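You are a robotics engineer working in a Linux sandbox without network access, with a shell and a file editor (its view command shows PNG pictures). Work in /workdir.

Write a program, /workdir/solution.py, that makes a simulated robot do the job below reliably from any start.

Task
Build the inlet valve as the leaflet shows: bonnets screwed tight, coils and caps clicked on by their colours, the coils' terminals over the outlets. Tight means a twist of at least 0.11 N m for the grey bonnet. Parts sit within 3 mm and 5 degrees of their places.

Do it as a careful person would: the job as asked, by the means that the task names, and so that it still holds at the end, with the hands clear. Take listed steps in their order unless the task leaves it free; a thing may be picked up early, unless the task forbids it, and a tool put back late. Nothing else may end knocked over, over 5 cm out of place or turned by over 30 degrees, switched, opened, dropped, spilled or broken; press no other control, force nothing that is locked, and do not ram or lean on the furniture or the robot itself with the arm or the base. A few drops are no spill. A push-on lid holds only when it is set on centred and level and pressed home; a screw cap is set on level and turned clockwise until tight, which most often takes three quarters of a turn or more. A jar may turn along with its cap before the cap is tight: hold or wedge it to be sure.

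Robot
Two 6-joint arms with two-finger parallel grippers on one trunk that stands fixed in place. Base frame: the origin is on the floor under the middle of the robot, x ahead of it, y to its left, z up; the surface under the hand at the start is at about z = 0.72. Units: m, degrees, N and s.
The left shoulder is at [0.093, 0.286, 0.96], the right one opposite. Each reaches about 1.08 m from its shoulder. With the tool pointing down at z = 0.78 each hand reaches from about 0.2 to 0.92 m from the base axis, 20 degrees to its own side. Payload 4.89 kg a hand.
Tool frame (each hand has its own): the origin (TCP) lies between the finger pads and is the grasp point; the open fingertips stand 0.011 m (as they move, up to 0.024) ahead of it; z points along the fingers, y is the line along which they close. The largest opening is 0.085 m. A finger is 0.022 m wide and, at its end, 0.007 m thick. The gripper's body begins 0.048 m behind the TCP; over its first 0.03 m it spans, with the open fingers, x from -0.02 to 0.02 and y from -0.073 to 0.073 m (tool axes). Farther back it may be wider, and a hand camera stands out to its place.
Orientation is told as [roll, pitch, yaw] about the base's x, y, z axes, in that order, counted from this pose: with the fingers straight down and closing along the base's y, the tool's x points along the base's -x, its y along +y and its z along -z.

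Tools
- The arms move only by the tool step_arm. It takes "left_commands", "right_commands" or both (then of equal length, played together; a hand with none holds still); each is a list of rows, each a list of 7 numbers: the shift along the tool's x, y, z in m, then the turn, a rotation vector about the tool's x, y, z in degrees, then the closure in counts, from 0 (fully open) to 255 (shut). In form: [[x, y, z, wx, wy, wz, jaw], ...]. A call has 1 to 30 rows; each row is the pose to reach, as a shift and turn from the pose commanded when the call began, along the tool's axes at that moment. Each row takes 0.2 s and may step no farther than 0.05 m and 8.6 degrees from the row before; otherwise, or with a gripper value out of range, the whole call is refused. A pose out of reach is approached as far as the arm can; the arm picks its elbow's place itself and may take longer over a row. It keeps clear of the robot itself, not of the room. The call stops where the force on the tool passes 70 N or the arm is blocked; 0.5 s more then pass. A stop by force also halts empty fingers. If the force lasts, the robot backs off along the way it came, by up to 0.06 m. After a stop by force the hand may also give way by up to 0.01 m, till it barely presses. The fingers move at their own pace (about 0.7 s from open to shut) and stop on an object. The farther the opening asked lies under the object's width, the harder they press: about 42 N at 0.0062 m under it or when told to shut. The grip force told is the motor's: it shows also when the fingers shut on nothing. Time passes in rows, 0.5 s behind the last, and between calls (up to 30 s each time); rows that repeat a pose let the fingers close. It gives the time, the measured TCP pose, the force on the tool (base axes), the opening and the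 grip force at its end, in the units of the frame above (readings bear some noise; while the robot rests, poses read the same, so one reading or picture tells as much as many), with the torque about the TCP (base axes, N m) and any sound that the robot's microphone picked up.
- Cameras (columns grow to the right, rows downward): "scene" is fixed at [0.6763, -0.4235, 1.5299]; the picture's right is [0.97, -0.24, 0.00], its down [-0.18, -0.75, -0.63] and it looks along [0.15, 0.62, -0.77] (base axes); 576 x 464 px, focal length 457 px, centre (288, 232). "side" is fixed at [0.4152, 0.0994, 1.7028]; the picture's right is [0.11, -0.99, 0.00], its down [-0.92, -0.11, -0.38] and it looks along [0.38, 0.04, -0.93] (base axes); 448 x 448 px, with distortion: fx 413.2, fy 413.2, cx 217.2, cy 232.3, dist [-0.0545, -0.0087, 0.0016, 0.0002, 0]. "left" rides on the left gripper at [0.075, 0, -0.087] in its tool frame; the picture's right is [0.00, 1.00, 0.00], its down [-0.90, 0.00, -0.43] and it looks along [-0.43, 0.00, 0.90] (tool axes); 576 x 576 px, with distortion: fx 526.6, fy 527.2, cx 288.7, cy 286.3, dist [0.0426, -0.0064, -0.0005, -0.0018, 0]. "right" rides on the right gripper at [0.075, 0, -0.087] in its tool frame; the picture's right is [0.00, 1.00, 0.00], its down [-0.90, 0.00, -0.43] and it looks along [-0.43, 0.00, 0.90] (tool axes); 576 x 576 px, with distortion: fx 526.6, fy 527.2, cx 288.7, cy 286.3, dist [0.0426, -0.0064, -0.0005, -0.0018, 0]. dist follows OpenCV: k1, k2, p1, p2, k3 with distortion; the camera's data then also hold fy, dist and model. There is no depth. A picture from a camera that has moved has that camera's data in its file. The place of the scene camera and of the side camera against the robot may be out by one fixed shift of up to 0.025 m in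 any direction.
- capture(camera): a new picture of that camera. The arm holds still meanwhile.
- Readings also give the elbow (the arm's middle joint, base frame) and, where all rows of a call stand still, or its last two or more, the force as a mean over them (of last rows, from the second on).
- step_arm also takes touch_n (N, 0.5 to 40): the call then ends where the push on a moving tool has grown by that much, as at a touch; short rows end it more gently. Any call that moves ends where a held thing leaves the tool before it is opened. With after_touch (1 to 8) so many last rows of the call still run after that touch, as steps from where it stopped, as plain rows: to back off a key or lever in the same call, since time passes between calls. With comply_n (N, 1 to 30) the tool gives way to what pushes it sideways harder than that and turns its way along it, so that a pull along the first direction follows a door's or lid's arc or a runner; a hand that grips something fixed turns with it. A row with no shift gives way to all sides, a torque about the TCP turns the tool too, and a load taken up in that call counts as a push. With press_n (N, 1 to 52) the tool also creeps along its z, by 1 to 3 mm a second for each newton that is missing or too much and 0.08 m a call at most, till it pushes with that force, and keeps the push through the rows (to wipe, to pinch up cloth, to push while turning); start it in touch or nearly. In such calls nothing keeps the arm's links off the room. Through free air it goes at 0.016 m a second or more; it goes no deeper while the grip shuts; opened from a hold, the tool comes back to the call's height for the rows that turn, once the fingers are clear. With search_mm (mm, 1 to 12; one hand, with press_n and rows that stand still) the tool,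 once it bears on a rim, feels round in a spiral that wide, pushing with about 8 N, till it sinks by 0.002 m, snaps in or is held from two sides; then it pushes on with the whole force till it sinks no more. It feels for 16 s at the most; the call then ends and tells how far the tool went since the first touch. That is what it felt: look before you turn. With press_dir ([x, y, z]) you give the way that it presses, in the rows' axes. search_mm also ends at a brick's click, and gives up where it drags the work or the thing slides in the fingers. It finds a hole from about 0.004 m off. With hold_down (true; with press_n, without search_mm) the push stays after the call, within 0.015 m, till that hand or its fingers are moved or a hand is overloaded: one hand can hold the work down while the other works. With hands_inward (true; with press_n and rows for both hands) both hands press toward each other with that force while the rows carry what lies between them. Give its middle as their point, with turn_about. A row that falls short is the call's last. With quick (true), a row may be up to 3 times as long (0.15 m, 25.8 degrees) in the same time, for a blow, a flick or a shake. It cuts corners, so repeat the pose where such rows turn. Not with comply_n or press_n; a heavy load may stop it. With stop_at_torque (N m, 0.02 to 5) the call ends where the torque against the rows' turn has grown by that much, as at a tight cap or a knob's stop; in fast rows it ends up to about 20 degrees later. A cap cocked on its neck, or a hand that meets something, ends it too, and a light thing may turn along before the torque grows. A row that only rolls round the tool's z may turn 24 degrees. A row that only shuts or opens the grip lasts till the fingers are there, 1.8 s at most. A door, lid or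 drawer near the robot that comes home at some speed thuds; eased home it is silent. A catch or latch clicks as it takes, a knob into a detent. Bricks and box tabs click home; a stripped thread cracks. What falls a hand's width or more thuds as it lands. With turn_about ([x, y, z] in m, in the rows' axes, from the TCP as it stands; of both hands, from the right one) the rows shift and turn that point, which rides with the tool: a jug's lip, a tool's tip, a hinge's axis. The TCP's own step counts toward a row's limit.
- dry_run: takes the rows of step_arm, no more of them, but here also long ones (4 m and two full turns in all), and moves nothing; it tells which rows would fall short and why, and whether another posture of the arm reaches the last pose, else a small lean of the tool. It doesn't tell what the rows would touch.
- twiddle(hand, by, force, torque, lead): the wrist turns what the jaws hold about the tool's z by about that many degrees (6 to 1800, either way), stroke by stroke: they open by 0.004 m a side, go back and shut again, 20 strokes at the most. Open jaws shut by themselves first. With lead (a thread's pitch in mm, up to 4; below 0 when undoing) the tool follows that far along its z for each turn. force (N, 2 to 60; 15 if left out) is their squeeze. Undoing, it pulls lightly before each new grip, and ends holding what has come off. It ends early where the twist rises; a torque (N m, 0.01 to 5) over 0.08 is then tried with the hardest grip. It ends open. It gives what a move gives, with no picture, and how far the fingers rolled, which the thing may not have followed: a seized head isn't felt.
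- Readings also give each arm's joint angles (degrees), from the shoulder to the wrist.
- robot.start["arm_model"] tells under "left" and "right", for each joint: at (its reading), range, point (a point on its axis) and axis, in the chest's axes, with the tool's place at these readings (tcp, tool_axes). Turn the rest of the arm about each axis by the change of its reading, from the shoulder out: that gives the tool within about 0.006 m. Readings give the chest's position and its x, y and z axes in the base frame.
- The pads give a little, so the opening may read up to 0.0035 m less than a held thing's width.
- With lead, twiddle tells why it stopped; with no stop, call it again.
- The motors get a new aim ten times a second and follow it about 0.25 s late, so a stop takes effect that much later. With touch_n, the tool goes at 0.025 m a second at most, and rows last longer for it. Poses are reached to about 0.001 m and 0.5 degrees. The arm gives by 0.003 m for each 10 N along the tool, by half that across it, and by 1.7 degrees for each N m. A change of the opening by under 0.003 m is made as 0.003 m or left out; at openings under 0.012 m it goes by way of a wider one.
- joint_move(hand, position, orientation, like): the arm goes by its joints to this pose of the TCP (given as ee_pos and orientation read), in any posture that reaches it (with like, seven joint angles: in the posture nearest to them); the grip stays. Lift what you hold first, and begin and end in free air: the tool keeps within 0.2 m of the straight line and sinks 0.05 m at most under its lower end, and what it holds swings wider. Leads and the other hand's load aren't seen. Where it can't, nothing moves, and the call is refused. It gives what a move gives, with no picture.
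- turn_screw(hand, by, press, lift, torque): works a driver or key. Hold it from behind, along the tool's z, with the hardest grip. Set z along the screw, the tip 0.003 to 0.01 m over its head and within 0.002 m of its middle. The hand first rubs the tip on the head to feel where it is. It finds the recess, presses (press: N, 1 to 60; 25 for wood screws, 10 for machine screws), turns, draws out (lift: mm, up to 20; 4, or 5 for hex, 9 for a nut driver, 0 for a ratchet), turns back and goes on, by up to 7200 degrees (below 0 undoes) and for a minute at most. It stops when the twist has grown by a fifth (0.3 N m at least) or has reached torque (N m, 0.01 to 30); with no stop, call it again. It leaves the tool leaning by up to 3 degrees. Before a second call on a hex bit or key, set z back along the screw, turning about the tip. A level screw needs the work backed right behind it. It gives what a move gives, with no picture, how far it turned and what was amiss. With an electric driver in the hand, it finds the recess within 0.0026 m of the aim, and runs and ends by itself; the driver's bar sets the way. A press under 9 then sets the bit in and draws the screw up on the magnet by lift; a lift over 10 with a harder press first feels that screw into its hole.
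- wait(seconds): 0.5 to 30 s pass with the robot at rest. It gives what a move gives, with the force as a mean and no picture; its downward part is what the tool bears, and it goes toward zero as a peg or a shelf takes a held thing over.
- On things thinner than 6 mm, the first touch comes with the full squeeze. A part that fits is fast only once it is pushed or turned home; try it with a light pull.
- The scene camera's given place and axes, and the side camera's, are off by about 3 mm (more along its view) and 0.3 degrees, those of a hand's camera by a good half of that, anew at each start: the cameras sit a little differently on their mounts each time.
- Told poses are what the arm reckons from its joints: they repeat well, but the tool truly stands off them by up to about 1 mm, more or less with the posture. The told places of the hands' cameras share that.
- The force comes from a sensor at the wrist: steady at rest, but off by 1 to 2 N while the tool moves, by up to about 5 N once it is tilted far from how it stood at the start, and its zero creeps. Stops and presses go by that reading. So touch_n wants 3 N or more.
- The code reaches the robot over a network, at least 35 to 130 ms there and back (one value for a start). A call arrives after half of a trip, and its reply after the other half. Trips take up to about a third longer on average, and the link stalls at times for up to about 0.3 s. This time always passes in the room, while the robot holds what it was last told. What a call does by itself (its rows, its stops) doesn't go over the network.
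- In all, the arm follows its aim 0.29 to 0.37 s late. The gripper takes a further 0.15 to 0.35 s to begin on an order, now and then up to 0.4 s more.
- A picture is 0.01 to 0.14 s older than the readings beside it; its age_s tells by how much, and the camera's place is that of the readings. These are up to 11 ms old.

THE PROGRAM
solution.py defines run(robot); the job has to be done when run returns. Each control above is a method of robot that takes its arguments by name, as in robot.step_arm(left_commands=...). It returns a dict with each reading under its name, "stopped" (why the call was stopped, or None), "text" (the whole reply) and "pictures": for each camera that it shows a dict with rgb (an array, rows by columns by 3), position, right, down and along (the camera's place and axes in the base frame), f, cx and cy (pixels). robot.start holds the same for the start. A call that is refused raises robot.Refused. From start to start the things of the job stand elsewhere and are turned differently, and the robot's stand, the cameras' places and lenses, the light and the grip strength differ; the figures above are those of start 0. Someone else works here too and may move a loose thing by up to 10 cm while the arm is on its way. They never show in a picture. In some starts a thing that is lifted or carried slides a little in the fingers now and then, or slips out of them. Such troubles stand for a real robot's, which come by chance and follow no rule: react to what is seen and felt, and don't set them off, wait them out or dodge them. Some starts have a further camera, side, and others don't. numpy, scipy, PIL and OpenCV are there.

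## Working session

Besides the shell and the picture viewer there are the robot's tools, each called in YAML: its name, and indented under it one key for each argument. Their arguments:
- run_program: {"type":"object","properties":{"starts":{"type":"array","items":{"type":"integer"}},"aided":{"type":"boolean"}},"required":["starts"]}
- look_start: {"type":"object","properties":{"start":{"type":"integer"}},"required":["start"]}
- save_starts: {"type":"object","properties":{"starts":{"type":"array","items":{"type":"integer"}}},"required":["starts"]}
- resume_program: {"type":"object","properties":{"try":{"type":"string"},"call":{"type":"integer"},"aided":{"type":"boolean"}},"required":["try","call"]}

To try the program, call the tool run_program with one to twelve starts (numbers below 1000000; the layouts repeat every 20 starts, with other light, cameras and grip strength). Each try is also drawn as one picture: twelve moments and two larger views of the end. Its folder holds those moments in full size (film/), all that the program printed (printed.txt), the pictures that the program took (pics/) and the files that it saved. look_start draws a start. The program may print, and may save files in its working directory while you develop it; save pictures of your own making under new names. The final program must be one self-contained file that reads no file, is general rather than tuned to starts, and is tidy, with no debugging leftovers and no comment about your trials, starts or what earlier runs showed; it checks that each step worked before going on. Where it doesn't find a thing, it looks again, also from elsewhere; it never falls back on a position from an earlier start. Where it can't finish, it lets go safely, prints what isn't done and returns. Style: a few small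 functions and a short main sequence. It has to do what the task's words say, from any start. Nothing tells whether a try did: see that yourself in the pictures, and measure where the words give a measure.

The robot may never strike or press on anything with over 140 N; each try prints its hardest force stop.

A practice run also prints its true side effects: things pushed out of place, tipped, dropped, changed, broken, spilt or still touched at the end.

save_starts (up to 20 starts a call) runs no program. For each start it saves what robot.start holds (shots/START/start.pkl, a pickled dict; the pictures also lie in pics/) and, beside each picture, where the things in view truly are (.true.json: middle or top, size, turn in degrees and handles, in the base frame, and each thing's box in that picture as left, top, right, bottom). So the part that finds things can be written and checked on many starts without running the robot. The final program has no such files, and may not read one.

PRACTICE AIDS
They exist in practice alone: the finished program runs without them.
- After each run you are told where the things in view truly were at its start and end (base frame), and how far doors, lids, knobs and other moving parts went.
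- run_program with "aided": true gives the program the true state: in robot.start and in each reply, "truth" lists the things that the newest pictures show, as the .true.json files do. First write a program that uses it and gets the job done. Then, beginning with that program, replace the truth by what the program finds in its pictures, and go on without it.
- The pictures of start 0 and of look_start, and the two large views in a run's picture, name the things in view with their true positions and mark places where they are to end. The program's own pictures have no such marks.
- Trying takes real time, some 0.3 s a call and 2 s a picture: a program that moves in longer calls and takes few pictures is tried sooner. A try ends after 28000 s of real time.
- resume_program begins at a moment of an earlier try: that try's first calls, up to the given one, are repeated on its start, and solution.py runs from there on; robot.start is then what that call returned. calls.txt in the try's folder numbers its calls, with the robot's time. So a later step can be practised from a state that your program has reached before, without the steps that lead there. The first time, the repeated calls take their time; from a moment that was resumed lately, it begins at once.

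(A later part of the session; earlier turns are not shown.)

```bash
cd /workdir && ls . dev src dev/keep && cat build.sh && wc -l src/*.py && cat src/a_geom.py src/b_models.py src/c_view.py
```

```text
.:
build.sh
dev
pics
runs
shots
solution.py
src
start0
v

dev:
base.py
cal.pkl
cal0.npy
close.pkl
collect.py
drop21.pkl
ed.py
keep
lib.py
lint.py
m1.py
m2.py
m3.py
m4.py
m5.py
meas.py
mk21.py
mkresume.py
mont.py
note.py
pairs.py
prep.py
runlib.py
scene.py
sv18.pkl
t1.py
t10.py
t11.py
t12.py
t13.py
t14.py
t15.py
t16.py
t17.py
t18.py
t19.py
t2.py
t20.py
t21.py
t22.py
t23.py
t24.py
t25.py
t26.py
t27.py
t28.py
t29.py
t3.py
t30.py
t31.py
t4.py
t5.py
t6.py
t7.py
t8.py
t9.py
t_b.py
t_b2.py
t_cal.py
t_close.py
t_coil.py
t_col.py
t_find.py
t_mat.py
t_pl.py
t_plan.py
t_seed.py
t_sv.py
util.py
x_dry.py
x_head.py
x_stress.py
x_stress2.py

dev/keep:
src_020
src_021

src:
a_geom.py
b_models.py
c_view.py
d_find.py
e_arm.py
f_plan.py
g_look.py
h_handle.py
#!/bin/sh
cd /workdir
if [ "$1" = final ]; then cat src/[a-h]_*.py | grep -v '#dbg' > solution.py; else cat src/[a-h]_*.py dev/note.py > solution.py; fi
python3 -c "import ast;ast.parse(open('solution.py').read())"; wc -l solution.py
  149 src/a_geom.py
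  134 src/b_models.py
  201 src/c_view.py
  159 src/d_find.py
  120 src/e_arm.py
  185 src/f_plan.py
  164 src/g_look.py
  203 src/h_handle.py
 1315 total
"""Builds the inlet valve: diaphragms, plungers, bonnets, strainers, caps, coils.

Lengths are in mm, angles in degrees, poses are 4 x 4 matrices in the base frame. Things are
found by fitting simple solid models to the hand cameras' pictures. A part that lies, leans or
is out of reach is first stood up on a free spot. Parts that are only laid in are checked by
sight, bonnets by their twist, caps and coils by their click.
"""
from collections import Counter
from contextlib import suppress
from dataclasses import dataclass
from functools import cached_property, lru_cache
from itertools import product

import cv2
import numpy as np
from numpy.linalg import inv, norm
from scipy.spatial.transform import Rotation


# ---------------------------------------------------------------- geometry

def pose(shift=(0, 0, 0), turn=(0, 0, 0)):
    result = np.eye(4)
    result[:3, :3] = Rotation.from_rotvec(turn, degrees=True).as_matrix()
    result[:3, 3] = shift
    return result


def shift(x=0, y=0, z=0):
    return pose((x, y, z))


def turn(x=0, y=0, z=0):
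    return pose(turn=(x, y, z))


def turned_about(point, turn):
    return pose(point, turn) @ shift(*-point)


def turn_of(frame):
    return Rotation.from_matrix(frame[..., :3, :3]).as_rotvec(degrees=True)


def tilt_of(frame):
    return np.degrees(np.arccos(np.clip(frame[..., 2, 2], -1, 1)))


def heading(frame):
    return np.degrees(np.arctan2(frame[1, 0] - frame[0, 1], frame[0, 0] + frame[1, 1]))


def apply(frame, points):
    return np.asarray(points) @ frame[:3, :3].T + frame[:3, 3]


def unit(vectors):
    return vectors / np.maximum(norm(vectors, axis=-1, keepdims=True), 1e-9)


def grid(xs, ys, zs=(0,)):
    return np.stack(np.meshgrid(xs, ys, zs), -1).reshape(-1, 3).astype(float)


def box(hx, hy, z0, z1, x=0, y=0, tinted=True):
    return x, y, (z0 + z1) / 2, hx, hy, (z1 - z0) / 2, False, tinted


def drum(r, z0, z1, x=0, y=0, tinted=True):
    return x, y, (z0 + z1) / 2, r, r, (z1 - z0) / 2, True, tinted


def ring(r, z, x=0, y=0):
    return drum(r, z, z, x, y)


class Shape:
    """A union of upright boxes and drums. Those without height are only marks on a face."""

    def __init__(self, *solids, step=2.5, hidden_by=None):
        table = np.array(solids, float)
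        self.step, self.hidden_by = step, hidden_by or self
        self.mid, self.half = table[:, :3], table[:, 3:6]
        self.round, self.tinted = table[:, 6] > 0, table[:, 7] > 0
        self.height = (self.mid + self.half)[:, 2].max()
        self.centre = np.array([0, 0, self.height / 2])

    def ticks(self, half):
        count = int(np.ceil(2 * half / self.step))
        return (2 * np.arange(count)[:, None] + 1 - count) * half / max(count, 1)

    @cached_property
    def creases(self):
        """Points along all sharp edges, each followed by its edge's direction."""
        found = []
        for mid, half, is_round in zip(self.mid, self.half, self.round):
            if is_round:
                a = np.linspace(0, 2 * np.pi, max(16, int(6 * half[0] / self.step)), endpoint=False)
                out, along = np.c_[np.cos(a), np.sin(a), 0 * a], np.c_[-np.sin(a), np.cos(a), 0 * a]
                found += [np.c_[mid + (0, 0, z) + half[0] * out, along] for z in {-half[2], half[2]}]
                continue
            for along in np.eye(3):
                ticks = self.ticks(half @ along)
                for corner in np.unique(grid(*[(-1, 1)] * 3) * half * (1 - along), axis=0):
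                    found.append(np.c_[mid + corner + ticks * along, 0 * ticks + along])
        return np.vstack(found)

    @cached_property
    def radius(self):
        return norm(self.creases[:, :3] - self.centre, axis=1).max()

    def resting(self, turned):
        """Its pose when it rests on the level z = 0, turned so, with its middle over the origin."""
        frame = turned @ shift(*-self.centre)
        return shift(z=-apply(frame, self.creases[:, :3])[:, 2].min()) @ frame

    def edges(self, eye):
        """The creases and the drums' flanks that are in sight from a point."""
        found, up = [self.creases], np.array([0, 0, 1])
        for mid, half in zip(self.mid[self.round], self.half[self.round]):
            x, y, _ = eye - mid
            spread, ticks = np.arccos(half[0] / max(np.hypot(x, y), half[0])), self.ticks(half[2])
            ticks = ticks[::int(norm(eye - mid) / max(np.hypot(x, y), 1) / 2) + 1]
            for a in np.arctan2(y, x) + np.array([-spread, spread]):
                flank = mid + half[0] * np.array([np.cos(a), np.sin(a), 0])
                found.append(np.c_[flank + ticks * up, 0 * ticks + up])
        found = np.vstack(found)
        return found[self.hidden_by.cast(eye, found[:, :3]).min(0) >= 1]

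    def cast(self, eye, points):
        """For each solid: the share of the way from the eye to each point at which it is met."""
        start, half = (eye - self.mid).T[..., None], self.half.T[..., None] - 0.25
        way = (points - eye).T[:, None] + 1e-9
        near, far = (-start / way - half / abs(way)).max(0), (-start / way + half / abs(way)).min(0)
        a, b = (way[:2] ** 2).sum(0), (way * start)[:2].sum(0)
        root = np.sqrt(np.maximum(b * b - a * ((start[:2] ** 2).sum(0) - half[0] ** 2), 0))
        root[~self.round] = np.inf
        near, far = np.maximum(near, (-b - root) / a), np.minimum(far, (-b + root) / a)
        return np.where((near < far) & (far > 0), near, np.inf)

    def distance(self, points):
        """How far points are outside the shape (inside: below 0)."""
        nearest = np.inf
        for mid, half, is_round in zip(self.mid, self.half, self.round):
            if half[2] > 0:
                x, y, z = (abs(points[..., i] - mid[i]) for i in range(3))
                side = np.hypot(x, y) - half[0] if is_round else np.maximum(x - half[0], y - half[1])
                nearest = np.minimum(nearest, np.maximum(side, z - half[2]))
        return nearest


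# ---------------------------------------------------------------- the things

# The valve's frame: its origin is on the table under the middle seat, the outlets point to -x.
TABLE_Z, MAT_TOP, PLATE_TOP, BLOCK_TOP = 720, 7.7, 10.5, 35.5
SEATS = {'red': (0, 64), 'yellow': (0, 0), 'blue': (0, -64)}
INLETS = {'red': (52, 32), 'blue': (52, -32)}
VALVE = Shape(
    box(19.6, 86, PLATE_TOP, BLOCK_TOP), box(18, 48, PLATE_TOP, 28, 38),
    *[drum(16, BLOCK_TOP, 43.5, *at) for at in SEATS.values()],
    *[box(9, 6, 15, 27, -28, y) for _, y in SEATS.values()],
    *[drum(16, PLATE_TOP, 38, *at) for at in INLETS.values()],
    *[drum(13.4, 38, 47.6, *at) for at in INLETS.values()])
VALVE_MARKS = Shape(
    *[box(7.4, 22, 10.6, 10.6, -46.4, y) for _, y in SEATS.values()],
    *[ring(6.9, 10.6, 52, y) for y in (-66, 66)],
    *[ring(r, z, *at) for at in SEATS.values() for r, z in ((2.8, 35.7), (16, 43.5))],
    *[ring(r, z, *at) for at in INLETS.values() for r, z in ((9.85, 46.4), (13.4, 47.6))],
    hidden_by=VALVE)
MAT, PLATE = box(158, 327, 0, MAT_TOP, 88), box(62.5, 100, 0, PLATE_TOP, 9)
FIXTURE = Shape(
    MAT, PLATE, *[box(62.5, 4, PLATE_TOP, 17, 9, y) for y in (-96, 96)],
    *[box(6, 18, 8, 15, x) for x in (-61, 79)], *[box(25, 6, 8, 15, 9, y) for y in (-107, 107)],
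    *[drum(10, 8, 19, 24, y) for y in (158, 208, 258)])
TABLE = Shape(box(395, 620, -40, -1, 70))
SIDE_BENCHES = Shape(*[box(400, 300, 0, 190, 455, y) for y in (-920, 920)])
RAG = Shape(drum(98, 0, 22, 90, -485), drum(70, 0, 38, 90, -490))
LEAFLET_STAND = Shape(*[box(60, 220, 0, 70 + 66 * i, 322 + 44 * i) for i in range(4)])
STAGING = grid(range(-250, -100, 40), range(-300, 301, 60))


@dataclass(eq=False)
class Kind:
    name: str
    shape: Shape
    lying: float            # how far it is tipped when it lies on its side
    period: int             # the turn about its axis after which it looks alike; 0 if round
    holds: list             # where the pads can take it; the first is the one to fit it by
    seat: float             # the height of its foot once fitted
    entry: float            # the height at which its foot first meets what it goes in or on
    slack: float            # how far above its seat it may come to rest once it has entered
    push: float             # N to enter it with
    squeeze: float = 10     # the jaws are driven this far under its width
    ends: tuple = (0, 0, 0)     # if it looks much the same turned over: the axis whose ends tell which way it is


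def hold(height, width, spin=0, tip=0):
    """A frame on a part's axis along whose y the jaws shut, and the part's width there."""
    return shift(z=height) @ turn(z=spin) @ turn(x=tip), width


DIAPHRAGM = Kind(
    'diaphragm', Shape(drum(12, 1, 4), drum(10.8, 0, 1), drum(8.5, 4, 19), ring(6.3, 19), step=2),
    105, 0, [hold(16, 17), hold(12, 17), hold(2.5, 24)], seat=BLOCK_TOP, entry=43.5, slack=1.6, push=4, squeeze=4.5)
PLUNGER = Kind(
    'plunger', Shape(drum(5, 1.2, 28.8), drum(3.8, 0, 30), step=1.5),
    90, 0, [hold(24, 10), hold(18, 10), hold(15, 30, 0, 90)], seat=45, entry=54.5, slack=4, push=6)
BONNET = Kind(
    'bonnet', Shape(drum(19.2, 0, 11), drum(12.7, 11, 23), drum(8.2, 23, 50.5), drum(6.7, 50.5, 52),
                    ring(17.5, 0)),
    105, 0, [hold(40, 16.4), hold(45, 16.4), hold(6, 38)], seat=BLOCK_TOP, entry=75, slack=13, push=8)
STRAINER = Kind(
    'strainer', Shape(drum(9.4, 0.5, 9, tinted=False), drum(9.5, 9, 13), box(2, 6.5, 13, 27), step=1.8),
    90, 180, [hold(22, 4, 90), *[hold(*at, spin) for at in ((22, 13.5), (8, 19)) for spin in range(0, 180, 15)]],
    seat=34, entry=47.6, slack=5, push=20)
CAP = Kind(
    'cap', Shape(drum(16.6, 0, 26.3), ring(15.7, 27.7), ring(13.6, 2), hidden_by=Shape(drum(16.6, 1.9, 26.3))),
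    90, 0, [hold(20, 33.3), hold(13, 33.3)], seat=38, entry=61, slack=7, push=12, ends=(0, 0, 1))
COIL = Kind(
    'coil', Shape(box(17, 18, 0, 27), ring(8.5, 27), ring(8.5, 0), box(11, 18.9, 1.4, 25.6, tinted=False),
                  box(3, 9.9, 9, 21.5, -20, tinted=False),
                  *[box(4, 0.7, 12.7, 18.1, -27, y, tinted=False) for y in (-5, 5)], step=3),
    90, 360, [hold(19, 37.6), hold(12, 37.6), hold(13.5, 27, -90, 90)],
    seat=58.5, entry=87.5, slack=8, push=12, ends=(1, 0, 0))
LAID_IN, CLICKED_ON = (DIAPHRAGM, PLUNGER, STRAINER), (CAP, COIL)


@dataclass(eq=False)
class Part:
    kind: Kind
    colour: str
    pose: np.ndarray
    score: float = 0

    @property
    def middle(self):
        return apply(self.pose, self.kind.shape.centre)

    @property
    def name(self):
        return f'{self.colour} {self.kind.name}'


LEAFLET = [Part(kind, colour or own_colour, shift(*at, kind.seat))
           for kind, colour, places in [(DIAPHRAGM, 'black', SEATS), (PLUNGER, 'steel', SEATS),
                                        (BONNET, 'grey', SEATS), (STRAINER, 'orange', INLETS),
                                        (CAP, None, INLETS), (COIL, None, SEATS)]
           for own_colour, at in places.items()]

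# The hand, in the tool's frame.
DOWN = turn(y=180)
EYE = np.array([75, 0, -87, 1])
PARKED_HAND = Shape(drum(130, -150, 30), drum(240, -450, -150))
WIDE_OPEN = 85
TRAVEL_Z = TABLE_Z + 160


def lean_of(tools):
    return 180 - tilt_of(tools)


def tip_depth(opening):
    return np.interp(opening, [18, 32, 45, 65, 85], [24.1, 23.3, 21.6, 17.6, 11])


@lru_cache
def fingers(opening):
    tip, inner = tip_depth(opening), opening / 2
    steps = [(11, 7, 0, 6), (11, 13, 6, 36), (16, 34, 36, 62), (19, 66 - inner, 50, 110)]
    return Shape(*[box(hx, thick / 2, tip - end, tip - begin, y=side * (inner + thick / 2))
                   for hx, thick, begin, end in steps for side in (-1, 1)])


@lru_cache
def hand_balls(opening):
    """Balls (x, y, z, radius) that cover the hand; on the fingers they are mere points."""
    tip, inner = tip_depth(opening), opening / 2
    balls = [(x, inner + y, tip - back, 0) for x in (-11, -4, 4, 11) for back in (0, 6, 14, 22, 30)
             for y in (0, 13 if back else 7)]
    balls += [(0, inner + 8, tip - 46, 18), (0, inner + 24, tip - 54, 19), (0, 54, -70, 26)]
    balls += [(x, -y, z, radius) for x, y, z, radius in balls]
    balls += [(81, 0, -100, 25), (-44, 10, -96, 21), (-44, -10, -96, 21)]
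    return np.array(balls + [(0, 0, z, 48) for z in (-95, -150, -210, -275)], float)


# ---------------------------------------------------------------- seeing

HUES = {'red': (0, 12, 0.3), 'orange': (22, 8, 0.56), 'yellow': (49, 11, 0.5), 'blue': (220, 14, 0.33),
        'green': (175, 30, 0.25)}       # the hue, its leeway, the least saturation


def ramp(values, zero, one):
    return np.clip((values - zero) / (one - zero), 0, 1)


def blur(image, sigma):
    return cv2.GaussianBlur(image, (0, 0), sigma)


def sample(image, pixels):
    return cv2.remap(image, np.float32(pixels), None, cv2.INTER_LINEAR, borderMode=cv2.BORDER_REPLICATE)


class View:
    """An undistorted picture, its camera's place, and how far off known things block the sight."""

    def __init__(self, picture, mount=np.eye(4), white=(1, 1, 1)):
        self.lens = np.array([[picture['f'], 0, picture['cx']],
                              [0, picture.get('fy', picture['f']), picture['cy']], [0, 0, 1]])
        width, height = self.size = picture['rgb'].shape[1::-1]
        bend = np.array(picture.get('dist', np.zeros(5)), float)
        pixels, _ = cv2.initUndistortRectifyMap(self.lens, bend, None, self.lens, self.size, cv2.CV_32FC2)
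        self.rgb = blur(sample(np.float32(picture['rgb']), pixels), 0.7)
        self.told = pose(1000 * np.array(picture['position']))
        self.told[:3, :3] = np.c_[picture['right'], picture['down'], picture['along']]
        self.depth = np.pad(np.full((height // 3 - 6, width // 3 - 6), np.inf), 3)
        self.mount, self.white, self.tints = mount, white, {}

    @property
    def pose(self):
        return self.told @ self.mount

    @property
    def eye(self):
        return self.pose[:3, 3]

    def project(self, points):
        seen = (points - self.eye) @ self.pose[:3, :3] @ self.lens.T
        return seen[..., :2] / np.maximum(seen[..., 2:], 1)

    def rays(self, pixels):
        return np.c_[pixels, np.ones(len(pixels))] @ inv(self.lens).T @ self.pose[:3, :3].T

    def hide(self, things):
        """Notes that these (shape, pose) pairs hide what is behind them."""
        points = self.eye + self.rays(3 * np.argwhere(self.depth >= 0)[:, ::-1] + 1)
        for shape, frame in things:
            depth = shape.cast(apply(inv(frame), self.eye), apply(inv(frame), points)).min(0)
            self.depth = np.minimum(self.depth, depth.reshape(self.depth.shape).clip(0))
        return self

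    def shows(self, points):
        column, row = np.clip(self.project(points), 0, np.subtract(self.size, 4)).astype(int).T // 3
        return abs((points - self.eye) @ self.pose[:3, 2]) < self.depth[row, column]

    def edges(self, shape, frame):
        """A shape's edge points in sight, their pixels, their normals, and the share that is shown."""
        edges = shape.edges(apply(inv(frame), self.eye))
        shown = self.shows(apply(frame, edges[:, :3]))
        points, along = apply(frame, edges[shown, :3]), edges[shown, 3:] @ frame[:3, :3].T
        pixels = self.project(points)
        return points, pixels, unit(self.project(points + along) - pixels)[:, ::-1] * (1, -1), shown.mean()

    @cached_property
    def tones(self):
        return np.log(self.rgb + 25)

    @cached_property
    def grain(self):
        """Where the picture has sharp edges: their direction at twice its angle."""
        dx, dy = (cv2.Scharr(self.tones, -1, *way, scale=1 / 32) for way in ((1, 0), (0, 1)))
        xx, xy, yy = (dx * dx).sum(2), (dx * dy).sum(2), (dy * dy).sum(2)
        floor = 0.03 ** 2 + 4 * np.median(xx + yy)
        scale = np.maximum(xx + yy, blur(xx + yy, 2)) + floor
        return np.dstack([xx - yy, 2 * xy]) / scale[..., None]

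    @cached_property
    def coarse_grain(self):
        return blur(self.grain, 1.5)

    def tint(self, colour):
        """How well each pixel fits a colour, from 0 to 1."""
        if colour not in self.tints:
            rgb = self.rgb / np.float32(self.white) + 4
            hue, strength, light = cv2.split(cv2.cvtColor(rgb, cv2.COLOR_RGB2HSV))
            if colour == 'black':
                fit = ramp(light, 85, 55) * ramp(strength, 0.36, 0.24)
            elif colour == 'grey':
                fit = ramp(light, 30, 55) * ramp(strength, 0.3, 0.2) * ramp(rgb[..., 2] / rgb[..., 0], 0.89, 0.95)
            elif colour == 'steel':
                strength = cv2.cvtColor(rgb * np.float32([0.96, 1, 0.92]), cv2.COLOR_RGB2HSV)[..., 1]
                fit = ramp(255 * strength / (cv2.medianBlur(np.uint8(255 * strength), 101) + 1.0), 0.88, 0.7)
            else:
                middle, width, least = HUES[colour]
                off = abs((hue - middle + 180) % 360 - 180)
                fit = ramp(off, width + 2, width - 2) * ramp(strength, least - 0.07, least + 0.07)
            self.tints[colour] = fit
        return self.tints[colour]

    def spots(self, colour, radius):
        """Where something of about that size has that colour."""
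        size = radius * self.lens[0, 0] / (self.eye[2] - TABLE_Z)
        heat = blur(self.tint(colour), size / 2)
        peaks = (heat > 0.4) & (heat == cv2.dilate(heat, np.ones((int(2 * size),) * 2)))
        rays = self.rays(np.argwhere(peaks)[:, ::-1])
        spots = self.eye + rays * (TABLE_Z + 22 - self.eye[2]) / np.minimum(rays[:, 2:], -1e-3)
        return spots[self.shows(spots)]


def spread_of(shape, colour, frame, view):
    """Pixels on and round a shape, and whether each should show its colour."""
    ticks = np.linspace(-1.25, 1.25, 25) * shape.radius
    points = apply(frame, shape.centre) + grid(ticks, ticks) @ view.pose[:3, :3].T
    met = shape.cast(apply(inv(frame), view.eye), apply(inv(frame), points))
    covered = np.isfinite(met).any(0)
    points[covered] = view.eye + (points[covered] - view.eye) * met.min(0)[covered, None]
    inside = covered & shape.tinted[met.argmin(0)]
    if colour == 'steel':       # it mirrors the bench, except on top
        covered = inside = covered & (points[:, 2] > points[covered, 2].max(initial=0) - 3)
    used = (cv2.dilate(np.uint8(covered).reshape(25, 25), np.ones((5, 5))).ravel() > 0) & view.shows(points)
    return view.project(points[used]), inside[used]


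def match(shape, colour, frame, views, shifts=np.zeros((1, 3))):
    """How well edges and colour bear a pose out, up to 1, for each of some shifts of it."""
    total, weight, middle = np.zeros(len(shifts)), 0, apply(frame, shape.centre)
    for view in views:
        _, pixels, normals, shown = view.edges(shape, frame)
        if len(pixels) < 8:
            continue
        slide = np.float32(view.project(middle + shifts) - view.project(middle))[:, None]
        doubled = np.c_[normals[:, 0] ** 2 - normals[:, 1] ** 2, 2 * normals.prod(1)]
        grain = sample(view.coarse_grain if len(shifts) > 1 else view.grain, np.float32(pixels) + slide)
        score = grain.reshape(len(shifts), -1) @ doubled.ravel() / len(pixels)
        if colour:
            pixels, inside = spread_of(shape, colour, frame, view)
            signs = np.where(inside, 1 / max(inside.sum(), 1), -1 / max((~inside).sum(), 1))
            score = (score + (sample(view.tint(colour), np.float32(pixels) + slide) @ signs if len(signs) else 0)) / 2
        total, weight = total + shown * score, weight + shown
    return total / max(weight, 0.4)


def edge_gaps(shape, frame, view, span):
    """For a shape's edge points: the pixels to the picture's edge, how they change, a weight."""
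    points, pixels, normals, _ = view.edges(shape, frame)
    if not len(points):
        return points, points, np.zeros(0), np.zeros(0)
    slopes = np.stack([((view.project(points + way) - pixels) * normals).sum(1) for way in np.eye(3)], 1)
    span = max(1.5, span * np.median(norm(slopes, axis=1)))
    steps = np.arange(-int(4 * span) - 8, int(4 * span) + 9) / 4
    profile = sample(view.rgb, pixels[:, None] + normals[:, None] * steps[:, None])
    contrast = norm(profile[:, 8:] - profile[:, :-8], axis=2) / (profile.mean((1, 2))[:, None] + 25)
    peaks = contrast[:, 1:-1] * (contrast[:, 1:-1] >= np.maximum(contrast[:, 2:], contrast[:, :-2]))
    best = (np.minimum(peaks, 0.3) * np.exp(-(steps[5:-5] / span) ** 2)).argmax(1)
    gaps = steps[5:-5][best]
    return points, slopes, gaps, ramp(peaks[np.arange(len(best)), best], 0.04, 0.2)


def settle(shape, frame, views, give, spans=(3, 2, 1.3, 0.8, 0.5), mount_give=(0,) * 6):
    """Draws a pose onto the pictures' edges.

    give is how far it may be out along and about its own axes, mount_give the same for the camera
    on its mount; the views' mounts are corrected in place."""
    scale, moved = np.r_[give, mount_give].astype(float), np.zeros(12)
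    for span in spans:
        rows, gaps, weights = [], [], []
        middle = frame @ shift(*shape.centre)
        for view in views:
            points, slopes, gap, weight = edge_gaps(shape, frame, view, span)
            rows.append(np.hstack([sign * block @ about[:3, :3] for sign, about in ((1, middle), (-1, view.pose))
                                   for block in (slopes, np.radians(np.cross(points - about[:3, 3], slopes)))]))
            gaps.append(gap)
            weights.append(weight)
        rows, gaps, weights, step = np.vstack(rows) * scale, np.hstack(gaps), np.hstack(weights), np.zeros(12)
        for tolerance in (3 * span, 2 * span, 1.2 * span):
            pull = rows.T * weights / (1 + ((rows @ step - gaps) / tolerance) ** 2) / 4
            step = np.linalg.solve(pull @ rows + np.eye(12), pull @ gaps - moved)
        moved, step = moved + step, step * scale
        frame = middle @ pose(step[:3], step[3:6]) @ shift(*-shape.centre)
        for view in views:
            view.mount = view.mount @ pose(step[6:9], step[9:])
    return frame


def find_mat(views):
    """The valve's frame, roughly, from where the green mat lies."""
    points = grid(np.arange(200, 1400, 8), np.arange(-800, 800, 8), [TABLE_Z])
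    green = np.max([view.shows(points) * sample(view.tint('green'), view.project(points)[None])[0]
                    for view in views], 0).reshape(200, -1)
    patch, angles = grid(*[np.arange(-400, 401, 8)] * 2), range(-44, 45, 4)
    covers = [cv2.filter2D(green, -1, 1.0 * (Shape(box(*MAT[3:5], -1, 1)).distance(
        apply(turn(z=-angle), patch)) < 0).reshape(101, 101), borderType=cv2.BORDER_CONSTANT) for angle in angles]
    angle, spot = divmod(np.argmax(covers), len(points))
    return pose(points[spot], (0, 0, angles[angle])) @ shift(-MAT[0])
```

```bash
cd /workdir && cat src/d_find.py src/e_arm.py
```

```text
# ---------------------------------------------------------------- finding

DOUBTFUL, LIKELY, CERTAIN = 0.36, 0.5, 0.7      # scores of a match
BIAS_BY_TILT = (0, 0.01, 120, 150), (0.04, 0, 0, -0.02)


def best_match(shape, colour, frames, views, shifts):
    """(score, pose) for each of some poses at its best shift, the best first."""
    scores = [match(shape, colour, frame, views, shifts) for frame in frames]
    return sorted([(score.max(), shift(*shifts[score.argmax()]) @ frame) for score, frame in zip(scores, frames)],
                  key=lambda found: -found[0])


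def calibrate(valve, views):
    """Fits the valve, at its known height, together with how the camera sits on its mount."""
    valve = settle(VALVE_MARKS, valve, views[:1], (5, 5, 0, 0, 0, 3), mount_give=(0, 0, 5, 0, 0, 0))
    rows, seen = [0.2 * np.eye(5)[2:]], [np.zeros(3)]
    for view in views:
        view.mount = views[0].mount
        _, frame = best_match(VALVE_MARKS, None, [valve], [view], grid(*[np.arange(-12, 12.1, 0.6)] * 2))[0]
        ray = frame[:3, 3] - view.eye
        rows.append(np.c_[np.eye(2), np.c_[-np.eye(2), ray[:2] / ray[2]] @ view.pose[:3, :3]])
        seen.append(frame[:2, 3] - valve[:2, 3])
    x, y, *offset = np.linalg.lstsq(np.vstack(rows), np.hstack(seen), rcond=None)[0]
    for view in views:
        view.mount = view.mount @ shift(*offset)
    return settle(VALVE_MARKS, shift(x, y) @ valve, views, (5, 5, 0, 0, 0, 3), (1.5, 1, 0.7, 0.5, 0.5),
                  mount_give=(3, 3, 3, 0.4, 0.4, 0.4))


def white_of(view, valve):
    """The camera's colour cast, from the top of the white block."""
    points = apply(valve, grid(range(-12, 13, 4), [-38, -32, -26, 26, 32, 38], [BLOCK_TOP]))
    white = np.median(sample(view.rgb, view.project(points)[None])[0], 0)
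    return white / white.mean()


def over(slab, valve, points):
    return (abs(apply(inv(valve), points)[..., :2] - slab[:2]) < slab[3:5]).all(-1)


def floor_under(valve, points):
    return valve[2, 3] + np.maximum(MAT_TOP * over(MAT, valve, points), PLATE_TOP * over(PLATE, valve, points))


def attitudes(kind, step, tips, spins):
    """A part's turns: upright, upside down, and tipped and spun by those angles, each headed all round."""
    frames = [turn(z=yaw) @ turn(y=flip) for flip in (0, 180) for yaw in range(0, kind.period or 1, step)]
    frames += [turn(z=yaw) @ turn(y=tip) @ turn(z=spin) for yaw, tip, spin in product(range(0, 360, step), tips, spins)]
    if kind is PLUNGER:     # its ends are alike: the one that is up, or nearer to the robot, is its top
        return [frame for frame in frames if 9 * frame[2, 2] - frame[0, 2] > -0.01]
    return frames


@lru_cache
def rest_poses(kind):
    """The ways a part can stand or lie on the level z = 0, with its middle over the origin."""
    spins = range(0, kind.period or 1, kind.period // 4 or 1)
    return [kind.shape.resting(frame) for frame in attitudes(kind, 15, [kind.lying], spins)]


def refine(part, views, valve):
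    """Fits a part near its pose: standing flat where that is as good, else leaning any way."""
    shape, colour, frame = part.kind.shape, part.colour, part.pose
    spin, spans = 10 if part.kind.period else 0, (2, 1.3, 0.8, 0.5)
    axes = np.eye(3)[:3 if spin else 2]
    for angle, step in ((14, 2.4), (10, 1.6), (6, 1), (4, 0.6)):
        nudges = [turned_about(shape.centre, angle * axis) for axis in np.r_[axes, -axes, 0 * axes[:1]]]
        _, frame = best_match(shape, colour, frame @ nudges, views, step * grid(*[range(-2, 3)] * 3))[0]
    frames = [settle(shape, start, views, (2, 2, 2, 6, 6, spin), spans) for start in (frame, part.pose)]
    flat = pose((*part.middle[:2], floor_under(valve, part.middle)), (0, 0, heading(part.pose)))
    if tilt_of(part.pose) < 20 and part.pose[2, 3] < flat[2, 3] + 12:
        frames.append(settle(shape, flat, views, (2, 2, 0.2, 0, 0, spin), spans))
    scores = [match(shape, colour, frame, views)[0] + np.interp(tilt_of(frame), *BIAS_BY_TILT) for frame in frames]
    frame = frames[np.argmax(scores)]
    points = apply(frame, shape.creases[:, :3])
    sunk = floor_under(valve, points).min() - points[:, 2].min()
    in_valve = VALVE.distance(apply(inv(valve) @ frame, shape.centre)) < -4     # its collars look like caps
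    return Part(part.kind, colour, shift(z=np.clip(sunk, 0, 1.5)) @ frame, 0 if in_valve else max(scores))


def edge_count(shape, frame, views):
    return sum(len(view.edges(shape, frame)[0]) for view in views)


def right_way_round(part, views, valve):
    """The part as it is or turned over about one of its axes, whichever its edges bear out best."""
    shape = part.kind.shape
    twins = [part.pose @ turned_about(shape.centre, 180 * axis) for axis in np.eye(4)[:, 1:]]
    twins = [settle(shape, twin, views, (1, 1, 1, 0, 0, 0), (1, 0.5)) for twin in twins[:4 if part.kind.period else 2]]
    best = np.argmax([(match(shape, None, twin, views)[0] - 0.4) * edge_count(shape, twin, views) for twin in twins])
    return refine(Part(part.kind, part.colour, twins[best]), views, valve) if best else part


def search(sort, frames, shifts, views, valve):
    """The best fit of a sort of part near some poses, in a list that is empty if nothing fits."""
    kind, leads = sort.kind, []
    found = best_match(kind.shape, sort.colour, frames, views, shifts)
    for score, frame in found:
        if score > max(0.3, found[0][0] - 0.12) and all(norm(turn_of(inv(other) @ frame)) > 40 for other in leads):
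            leads.append(frame)
    most = 8 if kind.period or any(kind.ends) else 3
    parts = [refine(Part(kind, sort.colour, frame), views, valve) for frame in leads[:most]]
    level = 0.75 * max([part.score for part in parts], default=0)
    # Of poses that fit about as well, the one that accounts for more edges is right.
    parts.sort(key=lambda part: (level - part.score) * edge_count(kind.shape, part.pose, views))
    return [right_way_round(part, views, valve) if any(kind.ends) else part for part in parts[:1]]


def search_resting(sort, point, views, valve):
    """Seeks a part that stands or lies on the bench near a point."""
    shifts = grid(*[np.linspace(-0.5, 0.5, 17) * (sort.kind.shape.radius + 8)] * 2)
    shifts[:, 2] = floor_under(valve, point + shifts) - valve[2, 3]
    views = [view for view in views if view.shows(point + shifts).any()]
    return search(sort, shift(*point[:2], valve[2, 3]) @ rest_poses(sort.kind), shifts, views, valve)


def search_perched(sort, point, views, valve):
    """Seeks a part that has caught on the valve near a point, turned any way."""
    turns = attitudes(sort.kind, 20, range(18, 180, 18), range(0, sort.kind.period or 1, 30))
    frames = shift(*point) @ turns @ shift(*-sort.kind.shape.centre)
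    return search(sort, frames, 2.5 * grid(range(-5, 6), range(-5, 6), range(-4, 7, 2)), views, valve)


def overlap(part, other):
    points = 0.8 * part.kind.shape.creases[:, :3] + 0.2 * part.kind.shape.centre
    return (other.kind.shape.distance(apply(inv(other.pose) @ part.pose, points)) < -1).mean() > 0.1


def distinct(parts):
    """The fits that are good enough, less those that share their place with a better one."""
    kept = []
    for part in sorted(parts, key=lambda part: -part.score):
        if part.score > DOUBTFUL and not any(overlap(part, other) for other in kept):
            kept.append(part)
    return kept


def on_bench(valve, point):
    """Whether a point is over the table and clear of the rag and the leaflet."""
    point = apply(inv(valve), point)
    return TABLE.distance(point - (0, 0, 40)) < -10 and RAG.distance(point) > -15 and point[0] < 255


def find_parts(wanted, views, valve, known, lost):
    """The known parts and all else that looks like a wanted one. Lost ones are also sought beside the valve."""
    parts = list(known)
    for sort in sorted({part.name: part for part in wanted}.values(), key=lambda part: part.kind is PLUNGER):
        tried = []
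        for spot in np.vstack([view.spots(sort.colour, sort.kind.shape.half[0, 0]) for view in views]):
            taken = any(part.score > CERTAIN and part.kind.shape.distance(apply(inv(part.pose), spot)) < 3
                        for part in parts)
            in_bounds = sort.name in lost if over(PLATE, valve, spot) else on_bench(valve, spot)
            if in_bounds and not taken and all(norm(spot - other) > 8 for other in tried):
                tried.append(spot)
                parts += search_resting(sort, spot, views, valve)
    return distinct(parts)


# ---------------------------------------------------------------- moving

GIVE = 0.57     # mm by which the commanded pose lies beyond the tool for each N that it pushes with


class Mishap(Exception):
    """A step did not work."""


class Arm:
    def __init__(self, robot, side):
        self.robot, self.side, self.reply = robot, side, robot.start
        self.sign = 1 if side == 'left' else -1
        self.base = 1000 * np.add(robot.start['chest position'], robot.start['arm_model'][side]['point'][0])
        self.rest = shift(470, self.sign * 560, TRAVEL_Z + 110) @ DOWN
        self.opening, self.heard = WIDE_OPEN, ''
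        self.mount, self.white = np.eye(4), np.ones(3)
        self.valve = None       # where this arm's joints and camera make the valve out to be

    def read(self, name):
        return np.array(self.reply[f'{self.side}_{name}'])

    @property
    def tool(self):
        rotation = Rotation.from_euler('xyz', self.read('orientation'), degrees=True)
        return pose(1000 * self.read('ee_pos'), rotation.as_rotvec(degrees=True)) @ DOWN

    @property
    def width(self):
        return round(1000 * float(self.read('grip_width')), 1)

    @property
    def clicked(self):
        """Whether a part was heard to click on, and not to come off again."""
        return self.heard.rfind('snap') > self.heard.rfind('pop')

    def wrist(self, tools):
        """For poses of the tool: the wrist's middle, the link that leads to it, the forearm's end."""
        middle = tools[..., :3, 3] - 242 * tools[..., :3, 2]
        x, y = middle[..., 0] - self.base[0], middle[..., 1] - self.base[1]
        swing = np.arctan2(y, x) + self.sign * np.arcsin(134 / np.maximum(np.hypot(x, y), 134))
        across = np.stack([-np.sin(swing), np.cos(swing), 0 * swing], -1)
        link = unit(np.cross(tools[..., :3, 2], across))
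        return middle, link, middle - 100 * link + self.sign * 134 * across

    def roll(self, tools):
        link = self.wrist(tools)[1]
        return np.degrees(np.arctan2((link * tools[..., :3, 1]).sum(-1), -(link * tools[..., :3, 0]).sum(-1)))

    def reaches(self, tools):
        """Whether the arm gets to these poses, and straight up from them, with the hand clear of the forearm."""
        middle, _, end = self.wrist(tools)
        folded, end = ((end - middle) * tools[..., :3, 2]).sum(-1), end - self.base
        rise = np.maximum(TRAVEL_Z - tools[..., 2, 3], 0)[..., None] * (0, 0, 1)
        return ((np.maximum(norm(end, axis=-1), norm(end + rise, axis=-1)) < 810)
                & (end[..., 0] > 240) & (folded < 100) & (abs(self.roll(tools)) < 168))

    def call(self, control, **arguments):
        try:
            self.reply = getattr(self.robot, control)(**arguments)
        except self.robot.Refused as refusal:
            raise Mishap(f'a move was refused ({refusal})') from None
        self.heard += str(self.reply.get('heard', ''))
        trace(self, control, arguments)  #dbg
        return self.reply

    def send(self, tools, **options):
        steps, jaw = inv(self.tool) @ np.array(tools), round(255 * (1 - self.opening / WIDE_OPEN))
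        rows = [[*map(float, step[:3, 3] / 1000), *map(float, turn_of(step)), jaw] for step in steps]
        return self.call('step_arm', **{f'{self.side}_commands': rows}, **options)

    def line(self, start, goal, pace):
        """Poses a row apart on the straight way, along which the wrist rolls within its range."""
        shares, swing = np.linspace(0, 1, 200), np.cross(start[:3, 2], goal[:3, 2])
        swing = unit(swing) * np.arctan2(norm(swing), start[:3, 2] @ goal[:3, 2])
        tools = start + shares[:, None, None] * (goal - start)
        tools[:, :3, :3] = Rotation.from_rotvec(np.outer(shares, swing)).as_matrix() @ start[:3, :3]
        rolls = np.linspace(self.roll(start), self.roll(goal), len(shares)) - self.roll(tools)
        tools[:, :3, :3] = tools[:, :3, :3] @ Rotation.from_euler('z', rolls[:, None], degrees=True).as_matrix()
        steps = inv(tools[:-1]) @ tools[1:]
        rows = np.cumsum(np.maximum(norm(steps[:, :3, 3], axis=1) / pace, norm(turn_of(steps), axis=1) / 8) + 1e-6)
        at = np.interp(np.linspace(0, rows[-1], int(rows[-1]) + 2)[1:-1], np.r_[0, rows], np.arange(len(shares)))
        return [tools[int(i)] @ pose(i % 1 * steps[int(i), :3, 3], i % 1 * turn_of(steps[int(i)])) for i in at] + [goal]

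    def move(self, *goals, pace=45, **options):
        """Goes through the poses; tells whether it got there without a stop."""
        tools = [tool for start, goal in zip([self.tool, *goals], goals) for tool in self.line(start, goal, pace)]
        tools.append(goals[-1])
        return not any(self.send(tools[i:i + 22], **options)['stopped'] for i in range(0, len(tools), 22))

    def travel(self, goal):
        """Goes up, across above everything on the table, and down."""
        def raised(tool):
            return shift(z=max(0, TRAVEL_Z - tool[2, 3])) @ tool
        return self.move(raised(self.tool), raised(goal), goal)

    def grip(self, opening):
        self.opening = float(np.clip(opening, 0, WIDE_OPEN))
        for _ in range(3):      # a soft part's first rebound can halt the jaws
            if not self.send([self.tool] * 2)['stopped']:
                break

    def press(self, force, **options):
        """Pushes along the tool with that force, then eases off."""
        self.send([self.tool] * 8, press_n=force, **options)
        push = -self.read('wrist_force') @ self.tool[:3, 2]
        note('  press', force, options, push, self.tool[2, 3])  #dbg
        if push > 3:
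            self.send([self.tool @ shift(z=-GIVE * (push - 2))] * 2)

    def view(self):
        return logged_view(self)  #dbg
        picture = self.robot.capture(camera=self.side)['pictures'][self.side]
        return View(picture, self.mount, self.white).hide([(fingers(self.width), self.tool)])

    def park(self):
        if norm(self.tool[:3, 3] - self.rest[:3, 3]) > 20:
            self.travel(self.rest)
```

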